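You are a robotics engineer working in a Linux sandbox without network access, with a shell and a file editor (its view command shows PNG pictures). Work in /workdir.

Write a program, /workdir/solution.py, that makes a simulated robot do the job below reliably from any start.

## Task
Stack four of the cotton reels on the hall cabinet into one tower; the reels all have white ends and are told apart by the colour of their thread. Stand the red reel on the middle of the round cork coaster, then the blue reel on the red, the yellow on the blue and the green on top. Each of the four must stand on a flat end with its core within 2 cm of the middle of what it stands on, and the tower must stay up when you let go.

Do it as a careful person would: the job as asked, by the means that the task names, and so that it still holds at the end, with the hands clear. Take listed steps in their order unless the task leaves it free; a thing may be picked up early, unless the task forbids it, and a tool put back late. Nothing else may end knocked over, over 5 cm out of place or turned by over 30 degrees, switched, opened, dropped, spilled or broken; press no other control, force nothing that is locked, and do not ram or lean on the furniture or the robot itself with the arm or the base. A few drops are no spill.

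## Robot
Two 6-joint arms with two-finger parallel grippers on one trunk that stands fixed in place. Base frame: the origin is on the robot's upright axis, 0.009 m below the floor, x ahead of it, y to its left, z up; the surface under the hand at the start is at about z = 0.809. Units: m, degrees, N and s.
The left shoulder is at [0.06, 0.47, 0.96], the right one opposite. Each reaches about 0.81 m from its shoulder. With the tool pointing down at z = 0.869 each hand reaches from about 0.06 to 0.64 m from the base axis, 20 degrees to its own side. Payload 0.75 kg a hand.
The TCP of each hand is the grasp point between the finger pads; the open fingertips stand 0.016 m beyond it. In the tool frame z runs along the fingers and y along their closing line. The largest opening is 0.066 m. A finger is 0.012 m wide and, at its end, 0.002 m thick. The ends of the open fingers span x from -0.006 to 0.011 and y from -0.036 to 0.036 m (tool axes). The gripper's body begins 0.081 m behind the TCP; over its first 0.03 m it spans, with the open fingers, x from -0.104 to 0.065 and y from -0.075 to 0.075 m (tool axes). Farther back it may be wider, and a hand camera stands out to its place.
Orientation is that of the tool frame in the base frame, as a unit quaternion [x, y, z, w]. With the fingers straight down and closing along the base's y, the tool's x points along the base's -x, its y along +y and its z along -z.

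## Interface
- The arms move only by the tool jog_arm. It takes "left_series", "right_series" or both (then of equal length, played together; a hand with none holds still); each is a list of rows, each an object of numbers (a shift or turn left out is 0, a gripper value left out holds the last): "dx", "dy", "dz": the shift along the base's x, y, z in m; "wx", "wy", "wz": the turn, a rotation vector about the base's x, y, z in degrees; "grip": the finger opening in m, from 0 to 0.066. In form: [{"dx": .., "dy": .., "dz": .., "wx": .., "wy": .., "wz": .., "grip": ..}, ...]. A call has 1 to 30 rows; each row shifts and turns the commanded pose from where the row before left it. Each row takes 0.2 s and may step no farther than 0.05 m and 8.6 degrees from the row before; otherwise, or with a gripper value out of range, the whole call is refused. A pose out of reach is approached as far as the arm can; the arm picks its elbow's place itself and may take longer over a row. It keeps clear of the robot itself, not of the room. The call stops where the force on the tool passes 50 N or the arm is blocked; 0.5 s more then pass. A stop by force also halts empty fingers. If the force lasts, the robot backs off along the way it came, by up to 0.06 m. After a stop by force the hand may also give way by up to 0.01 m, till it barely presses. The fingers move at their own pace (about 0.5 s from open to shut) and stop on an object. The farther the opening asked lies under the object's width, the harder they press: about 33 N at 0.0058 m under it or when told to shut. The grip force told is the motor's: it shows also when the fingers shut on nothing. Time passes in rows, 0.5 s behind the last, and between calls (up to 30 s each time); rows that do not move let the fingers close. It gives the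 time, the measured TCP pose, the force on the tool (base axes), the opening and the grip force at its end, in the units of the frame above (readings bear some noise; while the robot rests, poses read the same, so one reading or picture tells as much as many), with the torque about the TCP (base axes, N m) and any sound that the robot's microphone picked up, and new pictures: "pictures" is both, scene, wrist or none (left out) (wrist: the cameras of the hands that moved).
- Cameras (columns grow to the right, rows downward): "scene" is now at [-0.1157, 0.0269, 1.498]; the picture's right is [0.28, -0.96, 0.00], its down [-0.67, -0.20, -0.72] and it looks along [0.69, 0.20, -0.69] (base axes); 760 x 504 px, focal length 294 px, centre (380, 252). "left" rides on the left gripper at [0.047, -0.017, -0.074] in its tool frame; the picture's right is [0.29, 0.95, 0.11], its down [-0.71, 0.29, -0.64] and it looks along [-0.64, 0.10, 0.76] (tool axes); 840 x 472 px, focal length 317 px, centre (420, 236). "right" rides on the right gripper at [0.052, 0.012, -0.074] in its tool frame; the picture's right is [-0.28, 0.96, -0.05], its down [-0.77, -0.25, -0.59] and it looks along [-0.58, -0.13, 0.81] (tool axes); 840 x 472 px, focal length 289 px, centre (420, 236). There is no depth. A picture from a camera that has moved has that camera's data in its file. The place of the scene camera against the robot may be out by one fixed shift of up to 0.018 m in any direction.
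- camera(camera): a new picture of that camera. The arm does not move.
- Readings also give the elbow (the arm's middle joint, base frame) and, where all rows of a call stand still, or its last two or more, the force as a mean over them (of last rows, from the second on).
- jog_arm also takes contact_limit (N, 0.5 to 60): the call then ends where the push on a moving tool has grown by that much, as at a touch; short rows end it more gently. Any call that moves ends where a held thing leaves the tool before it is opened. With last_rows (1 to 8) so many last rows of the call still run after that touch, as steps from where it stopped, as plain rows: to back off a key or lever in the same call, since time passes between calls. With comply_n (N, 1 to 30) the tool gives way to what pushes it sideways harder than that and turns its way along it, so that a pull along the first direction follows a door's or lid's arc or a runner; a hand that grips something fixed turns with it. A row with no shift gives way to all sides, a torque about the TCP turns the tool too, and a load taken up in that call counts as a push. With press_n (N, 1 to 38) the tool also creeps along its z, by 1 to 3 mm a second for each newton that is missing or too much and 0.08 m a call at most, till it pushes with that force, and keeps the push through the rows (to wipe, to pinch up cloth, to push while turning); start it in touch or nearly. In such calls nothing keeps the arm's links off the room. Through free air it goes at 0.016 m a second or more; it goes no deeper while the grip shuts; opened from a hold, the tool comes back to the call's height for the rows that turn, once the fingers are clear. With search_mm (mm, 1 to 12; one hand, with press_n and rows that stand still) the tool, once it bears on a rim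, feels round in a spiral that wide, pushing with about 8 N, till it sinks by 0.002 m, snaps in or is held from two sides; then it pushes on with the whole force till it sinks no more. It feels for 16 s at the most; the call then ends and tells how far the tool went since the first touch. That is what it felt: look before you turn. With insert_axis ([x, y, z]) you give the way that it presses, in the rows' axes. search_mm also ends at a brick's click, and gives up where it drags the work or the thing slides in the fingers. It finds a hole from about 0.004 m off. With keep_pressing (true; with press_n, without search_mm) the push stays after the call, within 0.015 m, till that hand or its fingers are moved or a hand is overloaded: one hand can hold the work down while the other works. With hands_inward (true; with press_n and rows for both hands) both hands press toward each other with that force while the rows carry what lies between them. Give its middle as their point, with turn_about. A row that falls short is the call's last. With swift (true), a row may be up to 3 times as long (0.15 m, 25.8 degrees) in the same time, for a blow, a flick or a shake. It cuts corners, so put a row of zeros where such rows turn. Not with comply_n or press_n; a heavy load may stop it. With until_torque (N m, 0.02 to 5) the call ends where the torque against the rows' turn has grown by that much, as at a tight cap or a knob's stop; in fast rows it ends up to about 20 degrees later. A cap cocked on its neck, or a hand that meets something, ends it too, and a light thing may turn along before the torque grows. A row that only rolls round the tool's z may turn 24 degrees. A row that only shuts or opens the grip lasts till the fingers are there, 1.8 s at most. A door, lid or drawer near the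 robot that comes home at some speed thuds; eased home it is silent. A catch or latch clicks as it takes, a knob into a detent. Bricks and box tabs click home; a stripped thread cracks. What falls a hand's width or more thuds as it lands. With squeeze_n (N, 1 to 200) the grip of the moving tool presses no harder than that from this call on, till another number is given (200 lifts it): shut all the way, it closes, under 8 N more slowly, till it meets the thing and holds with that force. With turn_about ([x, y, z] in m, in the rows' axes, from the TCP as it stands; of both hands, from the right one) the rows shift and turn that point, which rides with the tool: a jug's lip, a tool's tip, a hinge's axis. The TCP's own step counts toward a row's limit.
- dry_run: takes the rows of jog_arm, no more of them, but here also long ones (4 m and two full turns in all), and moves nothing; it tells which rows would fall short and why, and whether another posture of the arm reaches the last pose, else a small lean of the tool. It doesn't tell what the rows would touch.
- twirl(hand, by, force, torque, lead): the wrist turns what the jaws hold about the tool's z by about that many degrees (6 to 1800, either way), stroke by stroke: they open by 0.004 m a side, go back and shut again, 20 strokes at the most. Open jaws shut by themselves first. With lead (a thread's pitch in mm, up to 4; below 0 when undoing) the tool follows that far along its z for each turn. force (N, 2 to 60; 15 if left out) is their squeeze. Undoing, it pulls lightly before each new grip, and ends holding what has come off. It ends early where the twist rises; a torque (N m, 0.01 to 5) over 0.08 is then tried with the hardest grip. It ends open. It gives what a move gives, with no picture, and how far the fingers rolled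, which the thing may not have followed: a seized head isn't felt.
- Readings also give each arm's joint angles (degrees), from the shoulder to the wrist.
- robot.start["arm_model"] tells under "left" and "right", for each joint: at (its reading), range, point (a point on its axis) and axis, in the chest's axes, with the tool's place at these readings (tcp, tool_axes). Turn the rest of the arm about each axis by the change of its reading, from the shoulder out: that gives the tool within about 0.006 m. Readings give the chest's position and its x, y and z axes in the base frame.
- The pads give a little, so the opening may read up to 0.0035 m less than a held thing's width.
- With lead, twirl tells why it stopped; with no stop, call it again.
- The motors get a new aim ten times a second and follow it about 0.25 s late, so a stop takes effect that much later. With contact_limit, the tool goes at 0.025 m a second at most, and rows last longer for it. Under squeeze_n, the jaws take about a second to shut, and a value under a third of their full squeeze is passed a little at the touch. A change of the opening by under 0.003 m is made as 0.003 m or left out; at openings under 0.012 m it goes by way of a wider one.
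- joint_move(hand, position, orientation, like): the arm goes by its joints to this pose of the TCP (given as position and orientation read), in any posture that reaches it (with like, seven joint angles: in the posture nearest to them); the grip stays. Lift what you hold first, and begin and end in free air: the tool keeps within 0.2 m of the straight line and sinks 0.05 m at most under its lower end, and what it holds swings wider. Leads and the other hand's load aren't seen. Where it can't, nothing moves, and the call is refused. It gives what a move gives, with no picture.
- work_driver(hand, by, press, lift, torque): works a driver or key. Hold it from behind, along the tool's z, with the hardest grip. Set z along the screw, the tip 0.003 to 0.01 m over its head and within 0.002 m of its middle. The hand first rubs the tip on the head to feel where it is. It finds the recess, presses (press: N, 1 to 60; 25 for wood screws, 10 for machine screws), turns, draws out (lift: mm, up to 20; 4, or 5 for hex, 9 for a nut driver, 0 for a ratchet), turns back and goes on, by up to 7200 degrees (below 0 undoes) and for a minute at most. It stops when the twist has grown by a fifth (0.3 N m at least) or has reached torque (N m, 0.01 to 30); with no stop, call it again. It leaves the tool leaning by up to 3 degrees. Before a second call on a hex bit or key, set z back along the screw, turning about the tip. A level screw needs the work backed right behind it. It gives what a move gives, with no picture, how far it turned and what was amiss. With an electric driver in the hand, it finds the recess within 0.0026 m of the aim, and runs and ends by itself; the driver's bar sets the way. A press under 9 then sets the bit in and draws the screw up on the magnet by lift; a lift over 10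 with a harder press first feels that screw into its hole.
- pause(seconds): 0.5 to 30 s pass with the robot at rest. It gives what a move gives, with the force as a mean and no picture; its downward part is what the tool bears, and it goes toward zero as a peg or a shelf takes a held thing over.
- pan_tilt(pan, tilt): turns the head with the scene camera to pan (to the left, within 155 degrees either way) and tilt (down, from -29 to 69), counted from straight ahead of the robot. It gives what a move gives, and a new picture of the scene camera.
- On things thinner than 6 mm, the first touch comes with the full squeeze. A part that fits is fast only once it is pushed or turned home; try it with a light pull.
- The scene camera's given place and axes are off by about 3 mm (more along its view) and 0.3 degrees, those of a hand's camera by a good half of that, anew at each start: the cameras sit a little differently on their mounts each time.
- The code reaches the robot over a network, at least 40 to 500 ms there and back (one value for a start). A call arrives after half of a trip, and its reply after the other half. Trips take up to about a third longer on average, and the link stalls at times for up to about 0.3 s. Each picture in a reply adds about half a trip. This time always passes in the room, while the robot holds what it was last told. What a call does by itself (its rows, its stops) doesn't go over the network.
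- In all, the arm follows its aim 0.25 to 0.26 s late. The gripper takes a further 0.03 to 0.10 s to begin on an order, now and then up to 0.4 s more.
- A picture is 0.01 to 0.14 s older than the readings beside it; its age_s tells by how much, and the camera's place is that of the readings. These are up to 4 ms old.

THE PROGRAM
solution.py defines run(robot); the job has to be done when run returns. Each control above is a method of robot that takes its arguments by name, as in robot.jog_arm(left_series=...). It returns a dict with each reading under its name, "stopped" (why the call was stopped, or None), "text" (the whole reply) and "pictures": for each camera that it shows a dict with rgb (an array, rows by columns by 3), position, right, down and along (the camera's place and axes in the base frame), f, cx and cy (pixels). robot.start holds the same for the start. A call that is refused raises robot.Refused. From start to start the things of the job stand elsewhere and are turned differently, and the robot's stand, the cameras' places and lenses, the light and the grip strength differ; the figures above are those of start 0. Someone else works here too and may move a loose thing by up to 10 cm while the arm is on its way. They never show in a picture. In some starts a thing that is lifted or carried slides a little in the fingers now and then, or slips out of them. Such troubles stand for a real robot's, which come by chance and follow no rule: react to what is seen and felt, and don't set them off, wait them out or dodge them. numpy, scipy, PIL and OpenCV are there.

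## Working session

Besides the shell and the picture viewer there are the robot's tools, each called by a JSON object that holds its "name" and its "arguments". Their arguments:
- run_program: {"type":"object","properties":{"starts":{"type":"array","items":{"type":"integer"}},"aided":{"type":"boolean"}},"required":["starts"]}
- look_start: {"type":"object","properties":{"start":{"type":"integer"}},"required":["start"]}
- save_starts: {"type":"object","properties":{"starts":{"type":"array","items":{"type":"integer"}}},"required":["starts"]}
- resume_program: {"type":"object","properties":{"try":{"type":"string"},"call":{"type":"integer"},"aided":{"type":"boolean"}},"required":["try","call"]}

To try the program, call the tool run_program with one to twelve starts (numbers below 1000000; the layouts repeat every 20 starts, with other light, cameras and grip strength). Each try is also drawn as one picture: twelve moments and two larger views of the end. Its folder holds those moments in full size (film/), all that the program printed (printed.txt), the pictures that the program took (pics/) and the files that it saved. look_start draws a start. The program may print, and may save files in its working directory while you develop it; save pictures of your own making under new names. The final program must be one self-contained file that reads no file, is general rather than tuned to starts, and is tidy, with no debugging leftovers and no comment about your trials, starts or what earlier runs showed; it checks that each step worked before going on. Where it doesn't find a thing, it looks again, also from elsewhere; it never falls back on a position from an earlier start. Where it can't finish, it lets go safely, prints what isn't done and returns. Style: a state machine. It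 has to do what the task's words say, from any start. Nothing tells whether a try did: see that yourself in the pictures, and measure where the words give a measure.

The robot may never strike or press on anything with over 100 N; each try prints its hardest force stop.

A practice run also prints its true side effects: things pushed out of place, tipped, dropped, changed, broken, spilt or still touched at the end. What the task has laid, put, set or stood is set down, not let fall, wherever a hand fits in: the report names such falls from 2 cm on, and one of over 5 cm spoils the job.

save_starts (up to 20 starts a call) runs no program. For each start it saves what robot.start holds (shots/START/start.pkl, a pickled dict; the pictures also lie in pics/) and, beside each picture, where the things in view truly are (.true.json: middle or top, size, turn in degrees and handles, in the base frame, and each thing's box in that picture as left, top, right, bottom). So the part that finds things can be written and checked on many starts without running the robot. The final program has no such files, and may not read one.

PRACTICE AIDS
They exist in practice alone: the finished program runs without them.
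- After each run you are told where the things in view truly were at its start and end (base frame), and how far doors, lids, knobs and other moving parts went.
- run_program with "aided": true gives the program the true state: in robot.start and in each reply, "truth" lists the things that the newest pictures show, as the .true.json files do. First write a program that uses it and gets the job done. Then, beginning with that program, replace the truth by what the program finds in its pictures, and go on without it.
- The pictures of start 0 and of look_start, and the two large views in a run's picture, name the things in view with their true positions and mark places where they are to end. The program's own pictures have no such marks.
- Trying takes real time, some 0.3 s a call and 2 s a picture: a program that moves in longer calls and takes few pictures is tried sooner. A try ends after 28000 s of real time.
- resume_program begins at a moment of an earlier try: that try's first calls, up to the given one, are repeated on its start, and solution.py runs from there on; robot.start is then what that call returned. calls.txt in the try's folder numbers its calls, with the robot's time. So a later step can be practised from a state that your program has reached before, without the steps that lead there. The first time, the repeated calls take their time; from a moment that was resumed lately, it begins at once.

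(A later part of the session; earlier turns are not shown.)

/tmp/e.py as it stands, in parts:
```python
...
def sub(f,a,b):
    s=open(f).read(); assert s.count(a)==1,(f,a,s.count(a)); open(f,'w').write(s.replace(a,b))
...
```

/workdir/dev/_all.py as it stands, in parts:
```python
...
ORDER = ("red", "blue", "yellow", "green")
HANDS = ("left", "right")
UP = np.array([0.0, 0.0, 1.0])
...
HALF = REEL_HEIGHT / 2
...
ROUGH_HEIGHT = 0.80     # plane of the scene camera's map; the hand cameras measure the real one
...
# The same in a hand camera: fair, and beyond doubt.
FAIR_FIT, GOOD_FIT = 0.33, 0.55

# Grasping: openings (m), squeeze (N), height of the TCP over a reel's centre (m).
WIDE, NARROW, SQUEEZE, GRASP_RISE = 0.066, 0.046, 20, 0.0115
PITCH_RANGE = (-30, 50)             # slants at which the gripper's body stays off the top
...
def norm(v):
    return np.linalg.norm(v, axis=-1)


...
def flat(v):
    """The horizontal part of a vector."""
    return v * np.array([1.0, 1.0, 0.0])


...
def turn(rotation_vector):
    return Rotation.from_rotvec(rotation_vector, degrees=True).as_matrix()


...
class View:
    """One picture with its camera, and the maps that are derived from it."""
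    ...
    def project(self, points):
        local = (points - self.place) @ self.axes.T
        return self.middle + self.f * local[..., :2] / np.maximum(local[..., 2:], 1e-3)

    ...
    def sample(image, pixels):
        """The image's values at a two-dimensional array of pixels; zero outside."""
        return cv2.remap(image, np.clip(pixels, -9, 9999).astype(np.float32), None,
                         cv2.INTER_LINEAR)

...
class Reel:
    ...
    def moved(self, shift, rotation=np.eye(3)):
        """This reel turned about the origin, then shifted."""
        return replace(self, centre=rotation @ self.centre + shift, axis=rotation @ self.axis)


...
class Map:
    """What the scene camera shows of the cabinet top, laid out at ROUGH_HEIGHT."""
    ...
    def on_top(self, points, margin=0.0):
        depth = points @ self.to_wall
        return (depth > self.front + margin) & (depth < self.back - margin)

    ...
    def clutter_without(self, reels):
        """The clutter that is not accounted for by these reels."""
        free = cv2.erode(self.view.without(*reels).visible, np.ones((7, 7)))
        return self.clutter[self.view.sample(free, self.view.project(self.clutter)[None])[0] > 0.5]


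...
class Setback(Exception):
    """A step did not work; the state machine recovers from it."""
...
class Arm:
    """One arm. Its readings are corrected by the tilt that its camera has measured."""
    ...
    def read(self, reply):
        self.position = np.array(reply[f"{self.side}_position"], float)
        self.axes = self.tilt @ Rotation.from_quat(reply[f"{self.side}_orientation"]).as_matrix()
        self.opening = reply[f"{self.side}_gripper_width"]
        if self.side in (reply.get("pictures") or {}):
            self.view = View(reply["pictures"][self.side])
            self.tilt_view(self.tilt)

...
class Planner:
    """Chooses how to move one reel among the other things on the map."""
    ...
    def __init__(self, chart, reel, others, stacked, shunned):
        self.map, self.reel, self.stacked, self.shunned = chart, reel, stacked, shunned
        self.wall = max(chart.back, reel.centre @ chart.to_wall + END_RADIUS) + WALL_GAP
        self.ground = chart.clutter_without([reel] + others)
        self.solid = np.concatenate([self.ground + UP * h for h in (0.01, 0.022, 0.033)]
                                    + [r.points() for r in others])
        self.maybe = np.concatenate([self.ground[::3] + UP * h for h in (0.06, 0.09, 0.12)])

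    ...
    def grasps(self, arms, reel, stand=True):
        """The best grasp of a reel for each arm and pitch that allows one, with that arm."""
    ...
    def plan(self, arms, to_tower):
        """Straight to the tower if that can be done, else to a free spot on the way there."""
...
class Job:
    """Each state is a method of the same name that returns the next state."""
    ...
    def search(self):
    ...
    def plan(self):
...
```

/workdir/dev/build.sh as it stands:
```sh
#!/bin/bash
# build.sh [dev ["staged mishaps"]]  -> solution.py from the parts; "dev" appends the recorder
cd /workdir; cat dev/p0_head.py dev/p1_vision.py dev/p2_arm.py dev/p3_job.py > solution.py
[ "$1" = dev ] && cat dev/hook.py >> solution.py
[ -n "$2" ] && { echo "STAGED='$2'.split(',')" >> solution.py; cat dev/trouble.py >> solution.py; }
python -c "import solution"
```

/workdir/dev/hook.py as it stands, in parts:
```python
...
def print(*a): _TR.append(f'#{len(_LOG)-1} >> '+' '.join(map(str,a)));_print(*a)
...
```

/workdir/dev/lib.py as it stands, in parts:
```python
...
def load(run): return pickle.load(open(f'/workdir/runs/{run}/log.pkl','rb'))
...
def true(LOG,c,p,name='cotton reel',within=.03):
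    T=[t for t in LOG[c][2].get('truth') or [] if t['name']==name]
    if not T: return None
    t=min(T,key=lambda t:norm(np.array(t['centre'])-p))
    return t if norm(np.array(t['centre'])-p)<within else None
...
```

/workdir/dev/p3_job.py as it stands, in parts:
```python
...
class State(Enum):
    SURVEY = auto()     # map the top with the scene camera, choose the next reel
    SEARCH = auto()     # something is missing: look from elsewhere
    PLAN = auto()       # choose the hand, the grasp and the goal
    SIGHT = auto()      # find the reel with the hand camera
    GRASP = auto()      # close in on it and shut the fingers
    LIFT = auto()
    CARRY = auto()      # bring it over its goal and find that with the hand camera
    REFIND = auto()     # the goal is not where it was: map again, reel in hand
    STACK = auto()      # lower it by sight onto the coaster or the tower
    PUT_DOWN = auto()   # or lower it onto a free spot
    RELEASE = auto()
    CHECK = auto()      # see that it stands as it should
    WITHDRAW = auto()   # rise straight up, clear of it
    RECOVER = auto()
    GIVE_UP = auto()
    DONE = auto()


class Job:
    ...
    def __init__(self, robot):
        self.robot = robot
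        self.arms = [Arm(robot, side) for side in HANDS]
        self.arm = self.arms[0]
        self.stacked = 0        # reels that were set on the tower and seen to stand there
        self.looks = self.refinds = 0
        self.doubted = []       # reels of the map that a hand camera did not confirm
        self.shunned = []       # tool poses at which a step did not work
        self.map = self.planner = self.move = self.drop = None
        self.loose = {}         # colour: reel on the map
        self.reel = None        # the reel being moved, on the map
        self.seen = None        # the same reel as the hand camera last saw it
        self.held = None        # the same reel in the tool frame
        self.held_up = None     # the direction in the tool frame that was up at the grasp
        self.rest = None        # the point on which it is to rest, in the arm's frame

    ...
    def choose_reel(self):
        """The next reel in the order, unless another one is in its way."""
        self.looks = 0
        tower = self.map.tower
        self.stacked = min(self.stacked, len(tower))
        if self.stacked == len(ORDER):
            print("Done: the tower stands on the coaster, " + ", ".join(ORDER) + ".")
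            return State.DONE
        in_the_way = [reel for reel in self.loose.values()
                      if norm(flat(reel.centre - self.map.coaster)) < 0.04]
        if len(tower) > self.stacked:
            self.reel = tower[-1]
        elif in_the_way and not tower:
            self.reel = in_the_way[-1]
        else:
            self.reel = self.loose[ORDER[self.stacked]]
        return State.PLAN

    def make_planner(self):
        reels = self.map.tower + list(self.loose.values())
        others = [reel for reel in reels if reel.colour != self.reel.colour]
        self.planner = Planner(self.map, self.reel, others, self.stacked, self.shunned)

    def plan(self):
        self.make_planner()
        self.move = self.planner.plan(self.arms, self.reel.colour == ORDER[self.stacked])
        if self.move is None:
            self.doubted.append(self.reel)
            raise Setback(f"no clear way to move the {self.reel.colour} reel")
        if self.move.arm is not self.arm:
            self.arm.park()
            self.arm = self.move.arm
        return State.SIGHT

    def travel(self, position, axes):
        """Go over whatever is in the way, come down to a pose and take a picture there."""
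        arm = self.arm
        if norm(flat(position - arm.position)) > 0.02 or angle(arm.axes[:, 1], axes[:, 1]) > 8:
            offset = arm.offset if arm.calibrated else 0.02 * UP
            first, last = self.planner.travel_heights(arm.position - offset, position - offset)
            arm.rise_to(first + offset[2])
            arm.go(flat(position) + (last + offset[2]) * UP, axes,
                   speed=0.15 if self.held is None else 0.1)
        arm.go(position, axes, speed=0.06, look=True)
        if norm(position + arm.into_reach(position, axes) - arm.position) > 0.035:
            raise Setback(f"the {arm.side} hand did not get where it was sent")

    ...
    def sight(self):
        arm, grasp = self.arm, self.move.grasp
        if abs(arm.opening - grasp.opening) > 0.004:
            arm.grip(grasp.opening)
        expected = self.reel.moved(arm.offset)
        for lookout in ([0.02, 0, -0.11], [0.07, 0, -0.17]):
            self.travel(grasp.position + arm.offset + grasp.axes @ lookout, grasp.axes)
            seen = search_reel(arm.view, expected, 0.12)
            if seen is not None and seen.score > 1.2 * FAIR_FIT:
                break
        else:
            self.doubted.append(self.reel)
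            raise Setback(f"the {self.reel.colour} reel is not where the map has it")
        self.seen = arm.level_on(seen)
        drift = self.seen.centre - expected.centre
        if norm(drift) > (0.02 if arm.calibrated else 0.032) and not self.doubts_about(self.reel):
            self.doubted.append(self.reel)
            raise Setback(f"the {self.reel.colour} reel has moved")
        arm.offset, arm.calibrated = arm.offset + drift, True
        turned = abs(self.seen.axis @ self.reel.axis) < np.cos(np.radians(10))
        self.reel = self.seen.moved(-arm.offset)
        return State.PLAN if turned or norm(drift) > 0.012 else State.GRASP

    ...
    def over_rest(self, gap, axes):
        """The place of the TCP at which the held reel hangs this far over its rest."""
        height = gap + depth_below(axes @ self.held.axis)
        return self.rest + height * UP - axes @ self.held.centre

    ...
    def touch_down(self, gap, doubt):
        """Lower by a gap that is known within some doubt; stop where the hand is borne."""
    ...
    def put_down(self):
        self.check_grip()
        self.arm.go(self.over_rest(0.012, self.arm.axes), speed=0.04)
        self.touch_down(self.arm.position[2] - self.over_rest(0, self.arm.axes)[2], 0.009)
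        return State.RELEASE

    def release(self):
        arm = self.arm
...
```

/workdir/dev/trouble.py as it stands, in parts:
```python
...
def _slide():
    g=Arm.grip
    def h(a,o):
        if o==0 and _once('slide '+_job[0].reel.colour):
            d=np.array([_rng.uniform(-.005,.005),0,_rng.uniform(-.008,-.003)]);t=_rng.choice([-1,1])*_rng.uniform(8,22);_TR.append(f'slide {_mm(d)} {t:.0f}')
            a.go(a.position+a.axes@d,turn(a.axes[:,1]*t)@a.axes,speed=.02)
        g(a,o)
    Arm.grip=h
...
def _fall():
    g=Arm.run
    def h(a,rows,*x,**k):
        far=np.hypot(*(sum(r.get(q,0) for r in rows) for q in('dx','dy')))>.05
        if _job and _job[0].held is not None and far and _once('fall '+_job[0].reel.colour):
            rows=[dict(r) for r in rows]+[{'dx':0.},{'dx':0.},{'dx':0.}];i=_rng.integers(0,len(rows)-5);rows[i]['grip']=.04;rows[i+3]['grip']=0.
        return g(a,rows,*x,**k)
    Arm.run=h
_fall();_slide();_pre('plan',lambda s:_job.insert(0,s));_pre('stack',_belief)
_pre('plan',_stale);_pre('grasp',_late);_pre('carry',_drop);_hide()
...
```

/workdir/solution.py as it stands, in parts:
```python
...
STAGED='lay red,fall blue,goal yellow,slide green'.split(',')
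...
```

```bash
cd /workdir && cut -c1-190 runs/022_start314/trace.txt | head -50; python - <<'E'
import sys;sys.path.insert(0,'dev')
from lib import *
LOG,EV=load('022_start314')
for c,(n,k,o) in enumerate(LOG[:30]):
    T=[(np.round(t['centre'],3).tolist(),t.get('tilt')) for t in o.get('truth') or [] if t['name']=='cotton reel' and t['centre'][1]<-.08 or t['name']=='cotton reel' and t['centre'][0]<.28]
    print(c,n,o['time_s'],T)
E
```

```text
#3 draw_map: coaster [512.5 27.3 806.0] tower [] red [296.2 -114.4 815.0] s0.74 lean 0.0; blue [506.1 -67.6 815.0] s0.79 lean 0.0; yellow [290.0 78.2 815.0] s0.76 lean 0.0; green [395.6 131.
#3 plan: SIGHT red left pitch 30 swivel -0 open 0.066 cost 0.0 tower True stand True
#5 sight: PLAN red [299.3 -131.9 820.9] s0.82 lean 0.0 offset [3.1 -17.5 5.9] tilt 4.2 err [-4.7 -16.9 -2.1] tilt 0
#5 plan: SIGHT red left pitch 30 swivel -0 open 0.066 cost 0.0 tower True stand True
#6 sight: GRASP red [298.9 -130.1 821.8] s0.81 lean 0.0 offset [2.7 -15.7 6.8] tilt 4.2 err [-5.1 -15.1 -1.2] tilt 0
#7 see_standing: tool [4.5 2.3 61.2] s0.81 lean 0.0 lead 2 err [-5.1 -15.2 1.3] tilt 0
#8 see_standing: tool [6.5 0.5 33.1] s0.89 lean 0.6 lead 1 err [-5.1 -14.8 1.7] tilt 0
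#9 see_standing: tool [2.7 0.3 16.1] s0.91 lean 0.8 lead 3 err [-4.8 -14.9 2.0] tilt 0
#10 see_standing: tool [6.8 0.1 9.6] s0.91 lean 0.7 lead 2 err [-5.1 -14.7 2.2] tilt 0
#11 grasp: LIFT
#12 see_held: tool [7.1 0.5 9.6] s0.85 lean 1.4 w 0.0252 lead 30 err [-4.6 -14.3 2.6] tilt 1
#12 ***** staged lay red
#15 >> CARRY: staged slip
#16 recover: WITHDRAW
#20 draw_map: coaster [512.5 27.3 806.0] tower [] red [394.1 401.1 815.0] s0.31 lean 90.0; blue [504.9 -67.7 815.0] s0.79 lean 0.0; yellow [290.1 78.4 815.0] s0.76 lean 0.0; green [395.6 131
#20 plan: SIGHT red left pitch -30 swivel 101 open 0.066 cost 4.2 tower False stand True
#23 >> SIGHT: the red reel has moved
#25 recover: WITHDRAW
#29 draw_map: coaster [512.3 27.3 806.0] tower [] red [393.9 401.3 815.0] s0.31 lean 90.0; blue [506.2 -67.7 815.0] s0.78 lean 0.0; yellow [290.0 78.1 815.0] s0.75 lean 0.0; green [395.7 131
#29 plan: SIGHT red left pitch -30 swivel 101 open 0.066 cost 4.1 tower False stand True
#31 sight: PLAN red [401.1 421.7 847.7] s0.41 lean 87.5 offset [7.3 20.4 32.7] tilt 3.6 err [39.1 170.7 24.7] tilt 0
#31 plan: SIGHT red left pitch 30 swivel -97 open 0.066 cost 3.9 tower False stand False
#36 >> SIGHT: the red reel is not where the map has it
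#38 recover: WITHDRAW
#41 draw_map: coaster [512.4 27.4 806.0] tower [] blue [504.9 -67.7 815.0] s0.78 lean 0.0; yellow [290.2 77.1 815.0] s0.75 lean 0.0; green [395.7 131.6 815.0] s0.76 lean 0.0
#41 search: SURVEY
#44 draw_map: coaster [512.7 26.3 806.0] tower [] blue [505.2 -68.5 815.0] s0.81 lean 0.0; yellow [289.8 77.1 815.0] s0.76 lean 0.0; green [396.3 131.4 815.0] s0.77 lean 0.0
#44 search: SURVEY
#47 draw_map: coaster [512.0 28.6 806.0] tower [] blue [505.9 -67.0 815.0] s0.77 lean 0.0; yellow [290.3 79.5 815.0] s0.77 lean 0.0; green [396.3 132.8 815.0] s0.77 lean 0.0
#59 >> Could not find: red
#59 search: GIVE_UP
#59 >> Not done: not stacked are red, blue, yellow, green.
0 start 0.0 [([0.304, -0.115, 0.823], 0)]
1 jog_arm 2.4 [([0.304, -0.115, 0.823], 0)]
2 jog_arm 4.7 [([0.304, -0.115, 0.823], 0)]
3 pan_tilt 5.9 [([0.304, -0.115, 0.823], 0)]
4 jog_arm 11.3 [([0.304, -0.115, 0.823], 0)]
5 jog_arm 13.2 [([0.304, -0.115, 0.823], 0)]
6 jog_arm 16.1 [([0.304, -0.115, 0.823], 0)]
7 jog_arm 19.2 [([0.304, -0.115, 0.823], 0)]
8 jog_arm 21.6 [([0.304, -0.115, 0.823], 0)]
9 jog_arm 23.8 [([0.304, -0.115, 0.823], 0)]
10 jog_arm 25.8 [([0.304, -0.115, 0.823], 0)]
11 jog_arm 28.8 [([0.305, -0.115, 0.823], 0)]
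12 jog_arm 30.9 [([0.305, -0.115, 0.859], 1)]
13 jog_arm 34.7 [([0.249, 0.02, 0.859], 58)]
14 jog_arm 36.2 [([0.02, -0.794, 0.029], 46)]
15 jog_arm 38.7 [([-0.424, -1.265, 0.023], 90)]
16 jog_arm 39.6 [([-0.515, -1.336, 0.023], 90)]
17 jog_arm 41.2 [([-0.59, -1.395, 0.023], 90)]
18 jog_arm 43.9 [([-0.591, -1.396, 0.023], 90)]
19 jog_arm 47.0 [([-0.591, -1.396, 0.023], 90)]
20 pan_tilt 48.2 [([-0.591, -1.396, 0.023], 90)]
21 jog_arm 51.0 [([-0.591, -1.396, 0.023], 90)]
22 jog_arm 57.1 [([-0.591, -1.396, 0.023], 90)]
23 jog_arm 58.8 [([-0.591, -1.396, 0.023], 90)]
24 jog_arm 61.8 [([-0.591, -1.396, 0.023], 90)]
25 jog_arm 63.3 [([-0.591, -1.396, 0.023], 90)]
26 jog_arm 64.8 [([-0.591, -1.396, 0.023], 90)]
27 jog_arm 66.1 [([-0.591, -1.396, 0.023], 90)]
28 jog_arm 71.9 [([-0.591, -1.396, 0.023], 90)]
29 pan_tilt 73.1 [([-0.591, -1.396, 0.023], 90)]
```

```bash
cd /workdir && grep -v "see_" runs/022_start319/trace.txt | cut -c1-170
```

```text
#3 draw_map: coaster [495.8 30.7 806.0] tower [] red [314.1 -118.3 815.0] s0.74 lean 0.0; blue [382.4 -45.7 815.0] s0.62 lean 0.0; yellow [293.5 108.8 815.0] s0.69 lean 0
#3 plan: SIGHT red left pitch 35 swivel 15 open 0.066 cost 0.3 tower True stand True
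#5 sight: PLAN red [300.4 -138.3 823.9] s0.89 lean 0.0 offset [-13.7 -20.0 8.9] tilt 2.1 err [-8.6 -11.3 -0.1] tilt 0
#5 plan: SIGHT red left pitch 35 swivel 15 open 0.066 cost 0.3 tower True stand True
#7 sight: GRASP red [300.9 -139.0 823.4] s0.87 lean 0.0 offset [-13.1 -20.8 8.4] tilt 2.0 err [-8.1 -12.0 -0.6] tilt 0
#12 grasp: LIFT
#13 ***** staged lay red
#16 >> CARRY: staged slip
#17 recover: WITHDRAW
#21 draw_map: coaster [495.8 30.8 806.0] tower [] red [257.5 -1.3 815.0] s0.71 lean 90.0; blue [382.5 -45.6 815.0] s0.61 lean 0.0; yellow [293.5 108.9 815.0] s0.68 lean 0
#21 plan: SIGHT red right pitch -14 swivel 38 open 0.066 cost 4.1 tower False stand True
#23 sight: PLAN red [258.9 -18.8 824.1] s0.82 lean 94.0 offset [1.4 -17.5 9.1] tilt 0.0 err [6.9 -8.8 0.1] tilt 90
#25 plan: SIGHT red left pitch 20 swivel -3 open 0.066 cost 0.3 tower False stand False
#28 sight: GRASP red [247.5 -18.2 823.7] s0.69 lean 91.4 offset [-10.0 -16.9 8.7] tilt 2.0 err [-4.5 -8.2 -0.3] tilt 90
#33 grasp: LIFT
#37 carry: PUT_DOWN pitch 20 swivel -3 open 0.066 cost 0.7 rest-goal [0.0 0.0 0.0]
#45 touch_down: lead -12.6
#48 release: WITHDRAW
#52 draw_map: coaster [495.8 30.8 806.0] tower [] red [299.3 -104.3 815.0] s0.72 lean 90.0; blue [382.5 -45.6 815.0] s0.61 lean 0.0; yellow [293.3 109.0 815.0] s0.69 lean
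#52 plan: SIGHT red right pitch -30 swivel 48 open 0.066 cost 0.9 tower False stand True
#54 sight: GRASP red [300.7 -120.5 825.3] s0.85 lean 90.9 offset [1.4 -16.2 10.3] tilt 0.0 err [5.7 -8.5 1.3] tilt 90
#59 grasp: LIFT
#63 carry: PUT_DOWN pitch 50 swivel -61 open 0.066 cost 6.0 rest-goal [0.0 0.0 0.0]
#72 touch_down: lead -11.0
#75 release: WITHDRAW
#79 draw_map: coaster [495.8 30.8 806.0] tower [] red [295.0 -105.9 815.0] s0.72 lean 0.0; blue [381.1 -46.5 815.0] s0.62 lean 0.0; yellow [293.5 108.9 815.0] s0.68 lean 
#79 plan: SIGHT red left pitch 35 swivel 0 open 0.066 cost 0.3 tower True stand True
#81 sight: GRASP red [283.3 -124.6 822.9] s0.88 lean 0.0 offset [-11.7 -18.7 7.9] tilt 2.1
#86 grasp: LIFT
#90 seek_rest: True [2.9 2.8 0.6] err [-6.0 -6.1 1.2] tilt 0
#90 carry: STACK pitch 35 swivel -0 open 0.066 cost 0.4 rest-goal [2.9 2.8 0.6]
#97 touch_down: lead -6.4
#98 stack: RELEASE
#101 release: CHECK
#102 >> The red reel stands, 4 mm from the middle.
#106 draw_map: coaster [496.0 30.6 806.0] tower [0.71] blue [382.5 -45.6 815.0] s0.61 lean 0.0; yellow [293.5 108.9 815.0] s0.68 lean 0.0; green [410.3 190.5 815.0] s0.64
#106 plan: SIGHT blue left pitch 35 swivel 0 open 0.066 cost 0.3 tower True stand True
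#108 sight: GRASP blue [368.9 -64.7 822.9] s0.70 lean 0.0 offset [-13.6 -19.1 7.9] tilt 2.5 err [-6.1 -9.7 -1.1] tilt 0
#113 grasp: LIFT
#115 ***** staged fall blue
#117 >> CARRY: the blue reel is not in the fingers
#118 recover: WITHDRAW
#122 draw_map: coaster [495.9 30.6 806.0] tower [0.71] blue [398.1 -39.0 815.0] s0.50 lean 0.0; yellow [293.4 108.5 815.0] s0.69 lean 0.0; green [410.5 191.0 815.0] s0.64
#122 plan: SIGHT blue left pitch 35 swivel -0 open 0.066 cost 0.3 tower True stand True
#125 sight: PLAN blue [379.8 -57.4 828.8] s0.68 lean 45.3 offset [-18.3 -18.3 13.8] tilt 2.3 err [-5.2 -9.4 -1.2] tilt 45
#127 plan: SIGHT blue right pitch 20 swivel -3 open 0.066 cost 0.7 tower False stand False
#129 sight: PLAN blue [388.1 -53.6 822.6] s0.73 lean 45.6 offset [-10.0 -14.6 7.6] tilt 0.0 err [3.1 -5.6 -7.4] tilt 45
#131 plan: SIGHT blue left pitch -30 swivel 111 open 0.066 cost 7.8 tower False stand True
#133 OUT OF REACH True row 1 (row 1: the arm is stretched; short by 0.024 m and 2.0 degrees)
#133 sight: GRASP blue [383.8 -53.5 823.7] s0.44 lean 43.7 offset [-14.2 -14.5 8.7] tilt 2.3 err [-1.2 -5.5 -6.3] tilt 45
#138 grasp: LIFT
#142 carry: PUT_DOWN pitch 14 swivel -0 open 0.066 cost 0.9 rest-goal [0.0 0.0 0.0]
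#152 touch_down: lead -7.8
#155 release: WITHDRAW
#159 draw_map: coaster [496.1 30.6 806.0] tower [0.71] blue [354.4 -18.5 815.0] s0.64 lean 0.0; yellow [293.5 108.9 815.0] s0.69 lean 0.0; green [410.5 191.0 815.0] s0.64
#159 plan: SIGHT blue left pitch 35 swivel 0 open 0.066 cost 0.3 tower True stand True
#161 sight: GRASP blue [343.1 -38.1 822.2] s0.68 lean 0.0 offset [-11.3 -19.6 7.2] tilt 2.2 err [-4.9 -10.1 -1.8] tilt 0
#166 grasp: LIFT
#169 seek_rest: True [4.0 0.7 1.3] err [-1.8 -10.3 2.4] tilt 180
#169 carry: STACK pitch 36 swivel -0 open 0.066 cost 1.0 rest-goal [4.0 0.7 1.3]
#175 touch_down: lead -3.2
#176 stack: RELEASE
#179 release: CHECK
#180 >> The blue reel stands, 1 mm from the middle.
#184 draw_map: coaster [496.3 30.6 806.0] tower [0.67, 0.59] yellow [293.5 108.9 815.0] s0.69 lean 0.0; green [410.6 190.4 815.0] s0.63 lean 0.0
#184 ***** staged goal yellow
shift [26.0 -55.2 0.0]
shift [36.0 -69.0 0.0]
shift [-18.1 60.3 0.0]
#184 plan: SIGHT yellow left pitch 25 swivel 0 open 0.066 cost 0.0 tower True stand True
#186 sight: GRASP yellow [283.2 89.4 822.8] s0.72 lean 0.0 offset [-10.3 -19.4 7.8] tilt 2.3 err [-3.8 -8.6 -1.2] tilt 0
#191 grasp: LIFT
#194 seek_rest: False [0.0 0.0 0.0] err [-22.7 51.0 0.5] tilt 0
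#196 seek_rest: False [0.0 0.0 0.0] err [-22.7 51.0 0.5] tilt 0
#196 carry: REFIND pitch 26 swivel -0 open 0.066 cost 0.3 rest-goal [0.0 0.0 0.0]
#199 draw_map: coaster [496.3 30.6 806.0] tower [0.67, 0.6] yellow [419.9 275.1 815.0] s0.44 lean 0.0; green [410.2 190.0 815.0] s0.65 lean 0.0
#199 refind: CARRY
#201 seek_rest: True [3.0 2.1 0.4] err [-1.5 -7.2 0.9] tilt 0
#201 carry: STACK pitch 25 swivel -15 open 0.066 cost 6.2 rest-goal [3.0 2.1 0.4]
#208 touch_down: lead -3.0
#209 stack: RELEASE
#212 release: CHECK
#213 >> The yellow reel stands, 4 mm from the middle.
#217 draw_map: coaster [496.4 30.6 806.0] tower [0.66, 0.49, 0.55] green [410.6 190.4 815.0] s0.63 lean 0.0
#217 plan: SIGHT green left pitch 35 swivel -45 open 0.066 cost 1.6 tower True stand True
#219 sight: GRASP green [399.8 176.5 819.5] s0.59 lean 0.0 offset [-10.8 -14.0 4.5] tilt 2.3 err [-3.2 -3.5 -4.5] tilt 0
#223 ***** staged slide green
slide [-2.6 0.0 -6.8] 9
#225 grasp: LIFT
#228 seek_rest: True [3.4 -1.7 3.9] err [-1.0 -6.1 1.2] tilt 0
#228 carry: STACK pitch 27 swivel -0 open 0.066 cost 5.2 rest-goal [3.4 -1.7 3.9]
#234 touch_down: lead -4.3
#235 stack: RELEASE
#238 release: CHECK
#239 >> The green reel stands, 2 mm from the middle.
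#243 draw_map: coaster [496.3 30.6 806.0] tower [0.66, 0.5, 0.45, 0.53] 
#243 >> Done: the tower stands on the coaster, red, blue, yellow, green.
```

```bash
cd /workdir && python - <<'E'
import re,glob,numpy as np
out=[]
for f in sorted(glob.glob('runs/01[1-9]*/trace.txt')+glob.glob('runs/02*/trace.txt')):
    sc={}
    for l in open(f):
        if 'draw_map' in l:
            sc={c:float(s) for c,s in re.findall(r'(red|blue|yellow|green) \[[^\]]*\] s([\d.]+)',l)}
        m=re.search(r'sight: \w+ (\w+) \[[^\]]*\] s([\d.]+) lean ([\d.]+)',l)
        if m and m[1] in sc:
            out.append((sc[m[1]]+float(m[2]),sc[m[1]],float(m[2]),m[1],m[3],f[5:-10],l.split()[0]));sc[m[1]]=float(m[2])
out.sort();print(len(out))
for o in out[:16]:print(o)
print('min hand',sorted(o[2] for o in out)[:15]);print('min map',sorted(o[1] for o in out)[:15])
E
cat > dev/t_mc.py <<'E'
import pickle,time,sys,json,types
exec(''.join(open(f'dev/{n}.py').read() for n in('p0_head','p1_vision','p2_arm')))
rng=np.random.default_rng(int(sys.argv[1]));N=bad=relay=0
for i in range(int(sys.argv[1])%2,20,2):
    s=pickle.load(open(f'shots/{i}/start.pkl','rb'));T=json.load(open(f'shots/{i}/pics/000_scene.true.json'))['things']
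    m0=Map(View(s['pictures']['scene'],True));arms=[Arm(types.SimpleNamespace(start=s),h) for h in HANDS]
    co=np.array([t['centre'] for t in T if t['name']=='coaster'][0])+[0,0,.003]
    for a in arms:a.offset=co-m0.coaster
    C=np.array([t['centre'] for t in T if 'drawer' not in t['name']]);rad=np.array([max(t['size'])*.65+.02 for t in T if 'size' in t]+[0]*5)[:len(C)]
    m0.clutter=m0.clutter[(m0.view.sample(m0.view.rgb.max(2),m0.view.project(m0.clutter)[None])[0]>45)&(norm(flat(m0.clutter[:,None]+co-m0.coaster-C))<rad).any(1)]
    loose0=[m0.candidates[c][0] for c in ORDER];m0.clutter=m0.clutter_without(loose0)
    for t in range(int(sys.argv[2])):
        m=copy(m0);m.tower=[];loose=list(loose0);w=rng.integers(0,5)
        for _ in range(200):
            d=turn(UP*rng.uniform(0,360))[:,0]*rng.uniform(.04,.1)
            if w<4:
                p=loose0[w].centre+d
                if m.on_top(p,.025) and norm(flat(p-m.coaster))>.07 and norm(flat(m.clutter-p)).min()>.025 and all(norm(p-r.centre)>.04 for j,r in enumerate(loose0) if j!=w): loose[w]=loose0[w].moved(d);break
            else:
                p=m0.coaster+d
                if m.on_top(p,.055) and norm(flat(m.clutter-p)).min()>.06 and all(norm(flat(p-r.centre))>.07 for r in loose0): m.coaster=p;break
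        N+=1
        for k in range(4):
            if w==4 or w==k or (w>k and norm(loose[w].centre-loose[k].centre)<.1):
                P=Planner(m,loose[k],loose[k+1:]+m.tower,k,[]);p=P.plan(arms,True)
                if p is None or not p.to_tower:
                    bad+=p is None;relay+=p is not None
                    print(i,'moved',w,'reel',k,'NONE' if p is None else 'RELAY','rel',np.round(loose[k].centre-m.coaster,3)[:2],'wall %.3f'%(m.back-loose[k].centre@m.to_wall),'cowall %.3f'%(m.back-m.coaster@m.to_wall),'co',np.round(m.coaster,3)[:2],'grasps',len(P.grasps(arms,loose[k])),flush=True)
            m.tower.append(Reel(ORDER[k],m.coaster+UP*(.015+.03*k),UP))
print(N,bad,relay)
E
(OMP_NUM_THREADS=1 timeout 560 python dev/t_mc.py 0 20 > /tmp/mc0.txt 2>&1 &) ; OMP_NUM_THREADS=1 timeout 560 python dev/t_mc.py 1 20 > /tmp/mc1.txt 2>&1; sleep 8; cat /tmp/mc0.txt /tmp/mc1.txt
```

```text
408
(0.72, 0.31, 0.41, 'red', '87.5', '022_start314', '#31')
(1.01, 0.52, 0.49, 'green', '0.0', '017_start301', '#165')
(1.05, 0.5, 0.55, 'blue', '0.0', '015_start334', '#95')
(1.05, 0.54, 0.51, 'green', '0.0', '011_start104', '#85')
(1.08, 0.67, 0.41, 'blue', '88.7', '016_start340', '#68')
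(1.11, 0.67, 0.44, 'blue', '88.5', '016_start340', '#57')
(1.1400000000000001, 0.55, 0.59, 'blue', '0.0', '015_start334', '#96')
(1.15, 0.58, 0.57, 'yellow', '0.0', '022_start302', '#95')
(1.1600000000000001, 0.53, 0.63, 'green', '0.0', '015_start334', '#221')
(1.17, 0.56, 0.61, 'green', '0.0', '011_start41', '#96')
(1.17, 0.58, 0.59, 'green', '0.0', '019_start309', '#94')
(1.17, 0.59, 0.58, 'green', '0.0', '017_start313', '#145')
(1.17, 0.73, 0.44, 'blue', '43.7', '022_start319', '#133')
(1.18, 0.58, 0.6, 'green', '0.0', '018_start309', '#163')
(1.18, 0.59, 0.59, 'green', '0.0', '021_start405', '#85')
(1.18, 0.61, 0.57, 'green', '0.0', '020_start312', '#209')
min hand [0.41, 0.41, 0.44, 0.44, 0.49, 0.51, 0.54, 0.55, 0.55, 0.56, 0.57, 0.57, 0.57, 0.57, 0.58]
min map [0.31, 0.49, 0.5, 0.5, 0.5, 0.52, 0.52, 0.53, 0.54, 0.55, 0.56, 0.56, 0.57, 0.57, 0.57]
200 0 0
9 moved 4 reel 3 NONE rel [0.058 0.089] wall 0.035 cowall 0.094 co [0.445 0.129] grasps 0
9 moved 4 reel 3 NONE rel [0.024 0.083] wall 0.035 cowall 0.060 co [0.479 0.135] grasps 0
13 moved 1 reel 1 RELAY rel [ 0.055 -0.175] wall 0.088 cowall 0.134 co [0.474 0.088] grasps 4
200 2 1
```

```bash
cd /workdir && cat dev/e.py && cp dev/e.py /tmp/e.py && cat > /tmp/ed8.py <<'E'
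from e import *
sub(H,'''FAIR_FIT, GOOD_FIT = 0.33, 0.55
''','''FAIR_FIT, GOOD_FIT = 0.33, 0.55
# The least sum of both cameras' scores for a thing to be picked up as a reel.
JOINT_FIT = 0.88
''')
sub(J,'''if seen is not None and seen.score > 1.2 * FAIR_FIT:''','''if seen is not None and seen.score > max(1.15 * FAIR_FIT, JOINT_FIT - self.reel.score):''')
sub(J,'''        self.shunned = []       # tool poses at which a step did not work
''','''        self.shunned = []       # tool poses at which a step did not work
        self.hemmed_in = None   # colour of a reel to get out from beside the tower first
''')
sub(J,'''            self.reel = in_the_way[-1]
        else:
''','''            self.reel = in_the_way[-1]
        elif self.hemmed_in in self.loose:
            self.reel = self.loose[self.hemmed_in]
        else:
''')
sub(J,'''    def make_planner(self):
        reels = self.map.tower + list(self.loose.values())
''','''    def make_planner(self, storeys=len(ORDER)):
        reels = self.map.tower[:storeys] + list(self.loose.values())
''')
sub(J,'''        self.move = self.planner.plan(self.arms, self.reel.colour == ORDER[self.stacked])
        if self.move is None:
            self.doubted.append(self.reel)
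            raise Setback(f"no clear way to move the {self.reel.colour} reel")
''','''        is_next = self.reel.colour == ORDER[self.stacked] and self.hemmed_in is None
        self.move = self.planner.plan(self.arms, is_next)
        if self.move is None:
            return State.MAKE_ROOM
''')
sub(J,'''    def travel(self, position, axes):
''','''    def make_room(self):
        """Take the tower down as far as it keeps the hands from the reel."""
        for storeys in reversed(range(self.stacked)):
            self.make_planner(storeys)
            if self.planner.plan(self.arms, False) is not None:
                self.stacked, self.hemmed_in = storeys, self.reel.colour
                return State.SURVEY
        self.hemmed_in = None
        self.doubted.append(self.reel)
        raise Setback(f"no clear way to move the {self.reel.colour} reel")

    def travel(self, position, axes):
''')
sub(J,'''    SIGHT = auto()      # find''','''    MAKE_ROOM = auto()  # there is no way to the reel: see if the tower is to blame
    SIGHT = auto()      # find''')
sub(J,'''        self.touch_down(self.arm.position[2] - self.over_rest(0, self.arm.axes)[2], 0.009)
''','''        self.touch_down(self.arm.position[2] - self.over_rest(0, self.arm.axes)[2], 0.009)
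        if self.reel.colour == self.hemmed_in:
            self.hemmed_in = None
''')
sub(A,'''self.ground = chart.clutter_without([reel] + others)''','''self.ground = chart.clutter_without([reel] + others + chart.tower)''')
E
cd /tmp && python ed8.py && cd /workdir && grep -n "hemmed" dev/p3_job.py; for r in 303 304 308 312 317; do echo $r; grep ">>" runs/020_start$r/trace.txt | tail -5 | cut -c1-100; done
```

```text
import re
def sub(f,a,b):
    s=open(f).read(); assert s.count(a)==1,(f,a,s.count(a)); open(f,'w').write(s.replace(a,b))
H,V,A,J=('/workdir/dev/'+n+'.py' for n in('p0_head','p1_vision','p2_arm','p3_job'))
def cut(f,a,b,new):
    s=open(f).read();i=s.index(a);j=s.index(b,i);open(f,'w').write(s[:i]+new+s[j:])
38:        self.hemmed_in = None   # colour of a reel to get out from beside the tower first
138:        elif self.hemmed_in in self.loose:
139:            self.reel = self.loose[self.hemmed_in]
151:        is_next = self.reel.colour == ORDER[self.stacked] and self.hemmed_in is None
165:                self.stacked, self.hemmed_in = storeys, self.reel.colour
167:        self.hemmed_in = None
411:        if self.reel.colour == self.hemmed_in:
412:            self.hemmed_in = None
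303
#201 >> CARRY: the yellow reel is not in the fingers
#231 >> The yellow reel stands, 2 mm from the middle.
#246 >> CARRY: the green reel is not in the fingers
#330 >> The green reel stands, 1 mm from the middle.
#334 >> Done: the tower stands on the coaster, red, blue, yellow, green.
304
#197 >> The blue reel stands, 2 mm from the middle.
#280 >> The yellow reel stands, 2 mm from the middle.
#295 >> CARRY: the green reel is not in the fingers
#317 >> Could not find: green
#317 >> Not done: not stacked are green.
308
#318 >> PLAN: no clear way to move the yellow reel
#377 >> The yellow reel stands, 2 mm from the middle.
#392 >> CARRY: the green reel is not in the fingers
#453 >> The green reel stands, 1 mm from the middle.
#457 >> Done: the tower stands on the coaster, red, blue, yellow, green.
312
#383 >> PLAN: no clear way to move the green reel
#399 >> PLAN: no clear way to move the green reel
#415 >> PLAN: no clear way to move the green reel
#427 >> PLAN: no clear way to move the green reel
#427 >> Not done: not stacked are green.
317
#187 >> PLAN: no clear way to move the green reel
#206 >> PLAN: no clear way to move the green reel
#225 >> PLAN: no clear way to move the green reel
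#248 >> Could not find: green
#248 >> Not done: not stacked are green.
```

```bash
cd /workdir && cat > /tmp/ed9.py <<'E'
from e import *
sub(J,'''        for storeys in reversed(range(self.stacked)):
''','''        for storeys in reversed(range(self.stacked if self.reel.colour in self.loose else 0)):
''')
sub('/workdir/dev/trouble.py','''_fall();_slide()''','''def _hem():
    g=Job.choose_reel;f=Planner.free_spots;st={}
    def h(s):
        r=g(s)
        if 'hem green' in STAGED and not st.get('done'):
            m=s.map;st['spot']=flat(m.coaster+m.to_wall*(m.back-.028-m.coaster@m.to_wall))+ROUGH_HEIGHT*UP
            d=norm(flat(st['spot']-m.coaster));st['spot']+=np.cross(UP,m.to_wall)*np.sqrt(max(.072**2-d*d,0))
            if norm(flat(s.loose['green'].centre-st['spot']))<.025: st['done']=1;_TR.append('***** hemmed')
            else: s.reel=s.loose['green']
        return r
    Job.choose_reel=h
    Planner.free_spots=lambda p,near:[st['spot']] if 'spot' in st and not st.get('done') else f(p,near)
_hem();_fall();_slide()''')
E
cd /tmp && python ed9.py && cd /workdir && cat > dev/t_hem.py <<'E'
import pickle,time,sys,json,types
exec(''.join(open(f'dev/{n}.py').read() for n in('p0_head','p1_vision','p2_arm')))
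for i in range(20):
    s=pickle.load(open(f'shots/{i}/start.pkl','rb'));T=json.load(open(f'shots/{i}/pics/000_scene.true.json'))['things']
    m=Map(View(s['pictures']['scene'],True));arms=[Arm(types.SimpleNamespace(start=s),h) for h in HANDS]
    co=np.array([t['centre'] for t in T if t['name']=='coaster'][0])+[0,0,.003]
    for a in arms:a.offset=co-m.coaster
    C=np.array([t['centre'] for t in T if 'drawer' not in t['name']]);rad=np.array([max(t['size'])*.65+.02 for t in T if 'size' in t]+[0]*5)[:len(C)]
    m.clutter=m.clutter[(m.view.sample(m.view.rgb.max(2),m.view.project(m.clutter)[None])[0]>45)&(norm(flat(m.clutter[:,None]+co-m.coaster-C))<rad).any(1)]
    loose=[m.candidates[c][0] for c in ORDER];m.clutter=m.clutter_without(loose)
    sp=flat(m.coaster+m.to_wall*(m.back-.028-m.coaster@m.to_wall))+ROUGH_HEIGHT*UP;d=norm(flat(sp-m.coaster));sp+=np.cross(UP,m.to_wall)*np.sqrt(max(.072**2-d*d,0))
    P=Planner(m,loose[3],loose[:3],0,[]);P.free_spots=lambda n:[sp];ok=P.plan(arms,False) is not None
    m.tower=[Reel(ORDER[k],m.coaster+UP*(.015+.03*k),UP) for k in range(3)];g=Reel('green',sp+HALF*UP,UP)
    r=[Planner(m,g,m.tower[:k],3,[]).plan(arms,False) for k in (3,2,1,0)]
    print(i,'stage',ok,'%.3f'%d,[None if p is None else round(p.cost,1) for p in r],flush=True)
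E
timeout 560 python dev/t_hem.py
```

```text
0 stage True 0.135 [np.float64(6.9), np.float64(5.3), np.float64(5.1), np.float64(4.5)]
1 stage True 0.133 [np.float64(9.2), np.float64(7.5), np.float64(6.2), np.float64(4.9)]
2 stage True 0.146 [np.float64(8.1), np.float64(6.3), np.float64(4.8), np.float64(4.8)]
3 stage True 0.058 [None, None, np.float64(9.0), np.float64(5.0)]
4 stage True 0.081 [None, None, None, np.float64(4.9)]
5 stage True 0.075 [None, None, np.float64(8.0), np.float64(5.1)]
6 stage True 0.105 [None, None, np.float64(7.9), np.float64(4.9)]
7 stage True 0.103 [None, None, np.float64(7.6), np.float64(5.0)]
8 stage True 0.066 [np.float64(12.3), np.float64(12.3), np.float64(7.4), np.float64(4.4)]
9 stage True 0.067 [None, None, np.float64(8.7), np.float64(4.9)]
10 stage False 0.120 [None, np.float64(8.8), np.float64(5.9), np.float64(4.8)]
11 stage True 0.023 [np.float64(8.9), np.float64(8.9), np.float64(7.5), np.float64(5.0)]
12 stage True 0.103 [None, None, np.float64(9.6), np.float64(4.8)]
13 stage True 0.106 [None, None, np.float64(7.4), np.float64(5.1)]
14 stage True 0.046 [np.float64(10.4), np.float64(10.4), np.float64(8.9), np.float64(4.5)]
15 stage True 0.036 [np.float64(9.1), np.float64(9.1), np.float64(8.2), np.float64(4.3)]
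16 stage True 0.130 [np.float64(12.7), np.float64(7.1), np.float64(7.1), np.float64(7.4)]
17 stage True 0.098 [None, None, np.float64(9.4), np.float64(5.1)]
18 stage True 0.083 [None, None, None, np.float64(5.1)]
19 stage True 0.027 [np.float64(9.4), np.float64(9.4), np.float64(7.6), np.float64(5.0)]
```

```bash
cd /workdir && dev/build.sh dev "hem green"
```

```text
(no output)
```

{"name": "run_program", "arguments": {"starts": [301,304,309,317], "aided": true}}

```text
start 301: the program ran to its end; ended at 430 s after 217 calls; force stops 0; side effects: none; picture: runs/023_start301/film.png
truly, at the start (base frame, m): cotton reel middle [0.272, -0.057, 0.812], turned -106.0 degrees; coaster middle [0.395, 0.087, 0.8], turned 93.0 degrees; cotton reel middle [0.466, 0.005, 0.812], turned -106.0 degrees; cotton reel middle [0.279, 0.213, 0.812], turned 137.0 degrees; cotton reel middle [0.423, 0.259, 0.812], turned 139.0 degrees; cotton reel middle [0.307, 0.303, 0.812], turned 93.0 degrees; meter key middle [0.352, 0.439, 0.806], turned 71.0 degrees; key bowl middle [0.431, -0.223, 0.812], turned 76.0 degrees; top hall cabinet drawer middle [0.34, 0.085, 0.633], slid to 0.0 (shut 0.0, open 0.208)
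truly, at the end (base frame, m): cotton reel middle [0.397, 0.086, 0.818], turned -71.0 degrees; coaster middle [0.396, 0.087, 0.8], turned 93.0 degrees; cotton reel middle [0.398, 0.087, 0.848], turned -97.0 degrees; cotton reel middle [0.395, 0.087, 0.878], turned 77.0 degrees; cotton reel middle [0.397, 0.089, 0.908], turned 76.0 degrees; cotton reel middle [0.307, 0.303, 0.812], turned 93.0 degrees; meter key middle [0.352, 0.439, 0.806], turned 71.0 degrees; key bowl middle [0.431, -0.223, 0.812], turned 76.0 degrees; room thermostat dial middle [0.56, -0.355, 1.327], turned to 60.0 degrees (shut 0.0, open 240.0)
truly, parts that move: top hall cabinet drawer slides from 0 (shut) to 208 (open) mm: 0 at the start, 0 to 0 on the way, 0 at the end; room thermostat dial turns from 0 (shut) to 240 (open) degrees: 60 at the start, 60 to 60 on the way, 60 at the end; right hall cabinet door turns from 0 (shut) to 108 (open) degrees: 0 at the start, 0 to 0 on the way, 0 at the end; left hall cabinet door turns from 0 (shut) to 108 (open) degrees: 0 at the start, 0 to 0 on the way, 0 at the end
The red reel stands, 3 mm from the middle.
The blue reel stands, 2 mm from the middle.
The yellow reel stands, 4 mm from the middle.
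The yellow reel stands, 1 mm from the middle.
The green reel stands, 3 mm from the middle.
Done: the tower stands on the coaster, red, blue, yellow, green.

start 304: the program ran to its end; ended at 727 s after 342 calls; force stops 0; side effects: none; picture: runs/023_start304/film.png
truly, at the start (base frame, m): cotton reel middle [0.328, -0.138, 0.823], turned 12.0 degrees; coaster middle [0.447, 0.031, 0.811], turned -38.0 degrees; cotton reel middle [0.46, -0.084, 0.823], turned 87.0 degrees; cotton reel middle [0.338, 0.148, 0.823], turned 42.0 degrees; cotton reel middle [0.418, 0.191, 0.823], turned -9.0 degrees; key bowl middle [0.382, -0.307, 0.823], turned 63.0 degrees; cotton reel middle [0.327, 0.254, 0.823], turned 87.0 degrees; meter key middle [0.295, 0.337, 0.817], turned 106.0 degrees; jar lid middle [0.512, 0.467, 0.899], turned 11.0 degrees; top hall cabinet drawer middle [0.338, 0.033, 0.643], slid to 0.0 (shut 0.0, open 0.208); preserve jar middle [0.512, 0.467, 0.85], turned 11.0 degrees
truly, at the end (base frame, m): cotton reel middle [0.448, 0.033, 0.829], turned 27.0 degrees; coaster middle [0.447, 0.031, 0.811], turned -38.0 degrees; cotton reel middle [0.447, 0.032, 0.859], turned 96.0 degrees; cotton reel middle [0.447, 0.032, 0.889], turned 57.0 degrees; cotton reel middle [0.445, 0.03, 0.919], turned 106.0 degrees; cotton reel middle [0.327, 0.254, 0.823], turned 87.0 degrees; meter key middle [0.295, 0.337, 0.817], turned 106.0 degrees; key bowl middle [0.382, -0.307, 0.823], turned 63.0 degrees; jar lid middle [0.512, 0.467, 0.899], turned 11.0 degrees; preserve jar middle [0.512, 0.467, 0.85], turned 11.0 degrees; room thermostat dial middle [0.513, -0.426, 1.338], turned to 60.0 degrees (shut 0.0, open 240.0)
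truly, parts that move: top hall cabinet drawer slides from 0 (shut) to 208 (open) mm: 0 at the start, 0 to 0 on the way, 0 at the end; room thermostat dial turns from 0 (shut) to 240 (open) degrees: 60 at the start, 60 to 60 on the way, 60 at the end; right hall cabinet door turns from 0 (shut) to 108 (open) degrees: 0 at the start, 0 to 0 on the way, 0 at the end
The red reel stands, 3 mm from the middle.
The blue reel stands, 1 mm from the middle.
The yellow reel stands, 2 mm from the middle.
SIGHT: the yellow reel is not where the map has it
SIGHT: the yellow reel is not where the map has it
SIGHT: the yellow reel is not where the map has it
SIGHT: the yellow reel is not where the map has it
SIGHT: the yellow reel is not where the map has it
SIGHT: the yellow reel is not where the map has it
SIGHT: the yellow reel is not where the map has it
SIGHT: the yellow reel is not where the map has it
The blue reel stands, 0 mm from the middle.
The yellow reel stands, 0 mm from the middle.
The green reel stands, 2 mm from the middle.
Done: the tower stands on the coaster, red, blue, yellow, green.

start 309: the program ran to its end; ended at 704 s after 350 calls; force stops 0; side effects: none; picture: runs/023_start309/film.png
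truly, at the start (base frame, m): cotton reel middle [0.342, -0.1, 0.811], turned 114.0 degrees; coaster middle [0.452, 0.074, 0.799], turned 98.0 degrees; cotton reel middle [0.486, -0.066, 0.811], turned 179.0 degrees; cotton reel middle [0.322, 0.205, 0.811], turned 58.0 degrees; cotton reel middle [0.508, 0.228, 0.811], turned -125.0 degrees; cotton reel middle [0.305, 0.295, 0.811], turned 91.0 degrees; key bowl middle [0.403, -0.275, 0.811], turned 85.0 degrees; meter key middle [0.297, 0.362, 0.805], turned 85.0 degrees; jar lid middle [0.455, 0.512, 0.887], turned 177.0 degrees; top hall cabinet drawer middle [0.331, 0.075, 0.631], slid to 0.0 (shut 0.0, open 0.208); preserve jar middle [0.455, 0.512, 0.838], turned 177.0 degrees
truly, at the end (base frame, m): cotton reel middle [0.453, 0.073, 0.817], turned 101.0 degrees; coaster middle [0.452, 0.074, 0.799], turned 98.0 degrees; cotton reel middle [0.455, 0.071, 0.847], turned -173.0 degrees; cotton reel middle [0.459, 0.068, 0.877], turned 30.0 degrees; cotton reel middle [0.458, 0.07, 0.907], turned 86.0 degrees; cotton reel middle [0.305, 0.295, 0.811], turned 91.0 degrees; meter key middle [0.297, 0.362, 0.805], turned 85.0 degrees; key bowl middle [0.403, -0.275, 0.811], turned 85.0 degrees; jar lid middle [0.455, 0.512, 0.887], turned 177.0 degrees; preserve jar middle [0.455, 0.512, 0.838], turned 177.0 degrees; room thermostat dial middle [0.537, -0.371, 1.326], turned to 60.0 degrees (shut 0.0, open 240.0)
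truly, parts that move: top hall cabinet drawer slides from 0 (shut) to 208 (open) mm: 0 at the start, 0 to 0 on the way, 0 at the end; room thermostat dial turns from 0 (shut) to 240 (open) degrees: 60 at the start, 60 to 60 on the way, 60 at the end; right hall cabinet door turns from 0 (shut) to 108 (open) degrees: 0 at the start, 0 to 0 on the way, 0 at the end
The red reel stands, 1 mm from the middle.
The blue reel stands, 1 mm from the middle.
The yellow reel stands, 6 mm from the middle.
The red reel stands, 3 mm from the middle.
The blue reel stands, 4 mm from the middle.
The yellow reel stands, 5 mm from the middle.
The green reel stands, 2 mm from the middle.
Done: the tower stands on the coaster, red, blue, yellow, green.

start 317: the program ran to its end; ended at 629 s after 322 calls; force stops 0; side effects: none; picture: runs/023_start317/film.png
truly, at the start (base frame, m): cotton reel middle [0.311, -0.118, 0.82], turned -2.0 degrees; coaster middle [0.453, 0.03, 0.808], turned -130.0 degrees; cotton reel middle [0.389, -0.078, 0.82], turned 64.0 degrees; cotton reel middle [0.337, 0.168, 0.82], turned 94.0 degrees; cotton reel middle [0.43, 0.216, 0.82], turned -123.0 degrees; cotton reel middle [0.332, 0.259, 0.82], turned 92.0 degrees; key bowl middle [0.445, -0.318, 0.82], turned 111.0 degrees; meter key middle [0.359, 0.418, 0.814], turned 70.0 degrees; jar lid middle [0.486, 0.474, 0.896], turned -107.0 degrees; preserve jar middle [0.486, 0.474, 0.847], turned -107.0 degrees; top hall cabinet drawer middle [0.361, 0.04, 0.641], slid to 0.0 (shut 0.0, open 0.208)
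truly, at the end (base frame, m): cotton reel middle [0.455, 0.031, 0.826], turned 18.0 degrees; coaster middle [0.453, 0.03, 0.808], turned -130.0 degrees; cotton reel middle [0.455, 0.032, 0.856], turned 42.0 degrees; cotton reel middle [0.454, 0.034, 0.886], turned 129.0 degrees; cotton reel middle [0.457, 0.036, 0.916], turned -31.0 degrees; cotton reel middle [0.332, 0.259, 0.82], turned 92.0 degrees; jar lid middle [0.486, 0.474, 0.896], turned -107.0 degrees; meter key middle [0.359, 0.418, 0.814], turned 70.0 degrees; key bowl middle [0.445, -0.318, 0.82], turned 111.0 degrees; preserve jar middle [0.486, 0.474, 0.847], turned -107.0 degrees; room thermostat dial middle [0.573, -0.404, 1.335], turned to 60.0 degrees (shut 0.0, open 240.0)
truly, parts that move: top hall cabinet drawer slides from 0 (shut) to 208 (open) mm: 0 at the start, 0 to 0 on the way, 0 at the end; room thermostat dial turns from 0 (shut) to 240 (open) degrees: 60 at the start, 60 to 60 on the way, 60 at the end; right hall cabinet door turns from 0 (shut) to 108 (open) degrees: 0 at the start, 0 to 0 on the way, 0 at the end
SIGHT: the green reel has moved
The red reel stands, 2 mm from the middle.
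The blue reel stands, 3 mm from the middle.
The yellow reel stands, 4 mm from the middle.
The blue reel stands, 2 mm from the middle.
The yellow reel stands, 2 mm from the middle.
The green reel stands, 5 mm from the middle.
Done: the tower stands on the coaster, red, blue, yellow, green.
```

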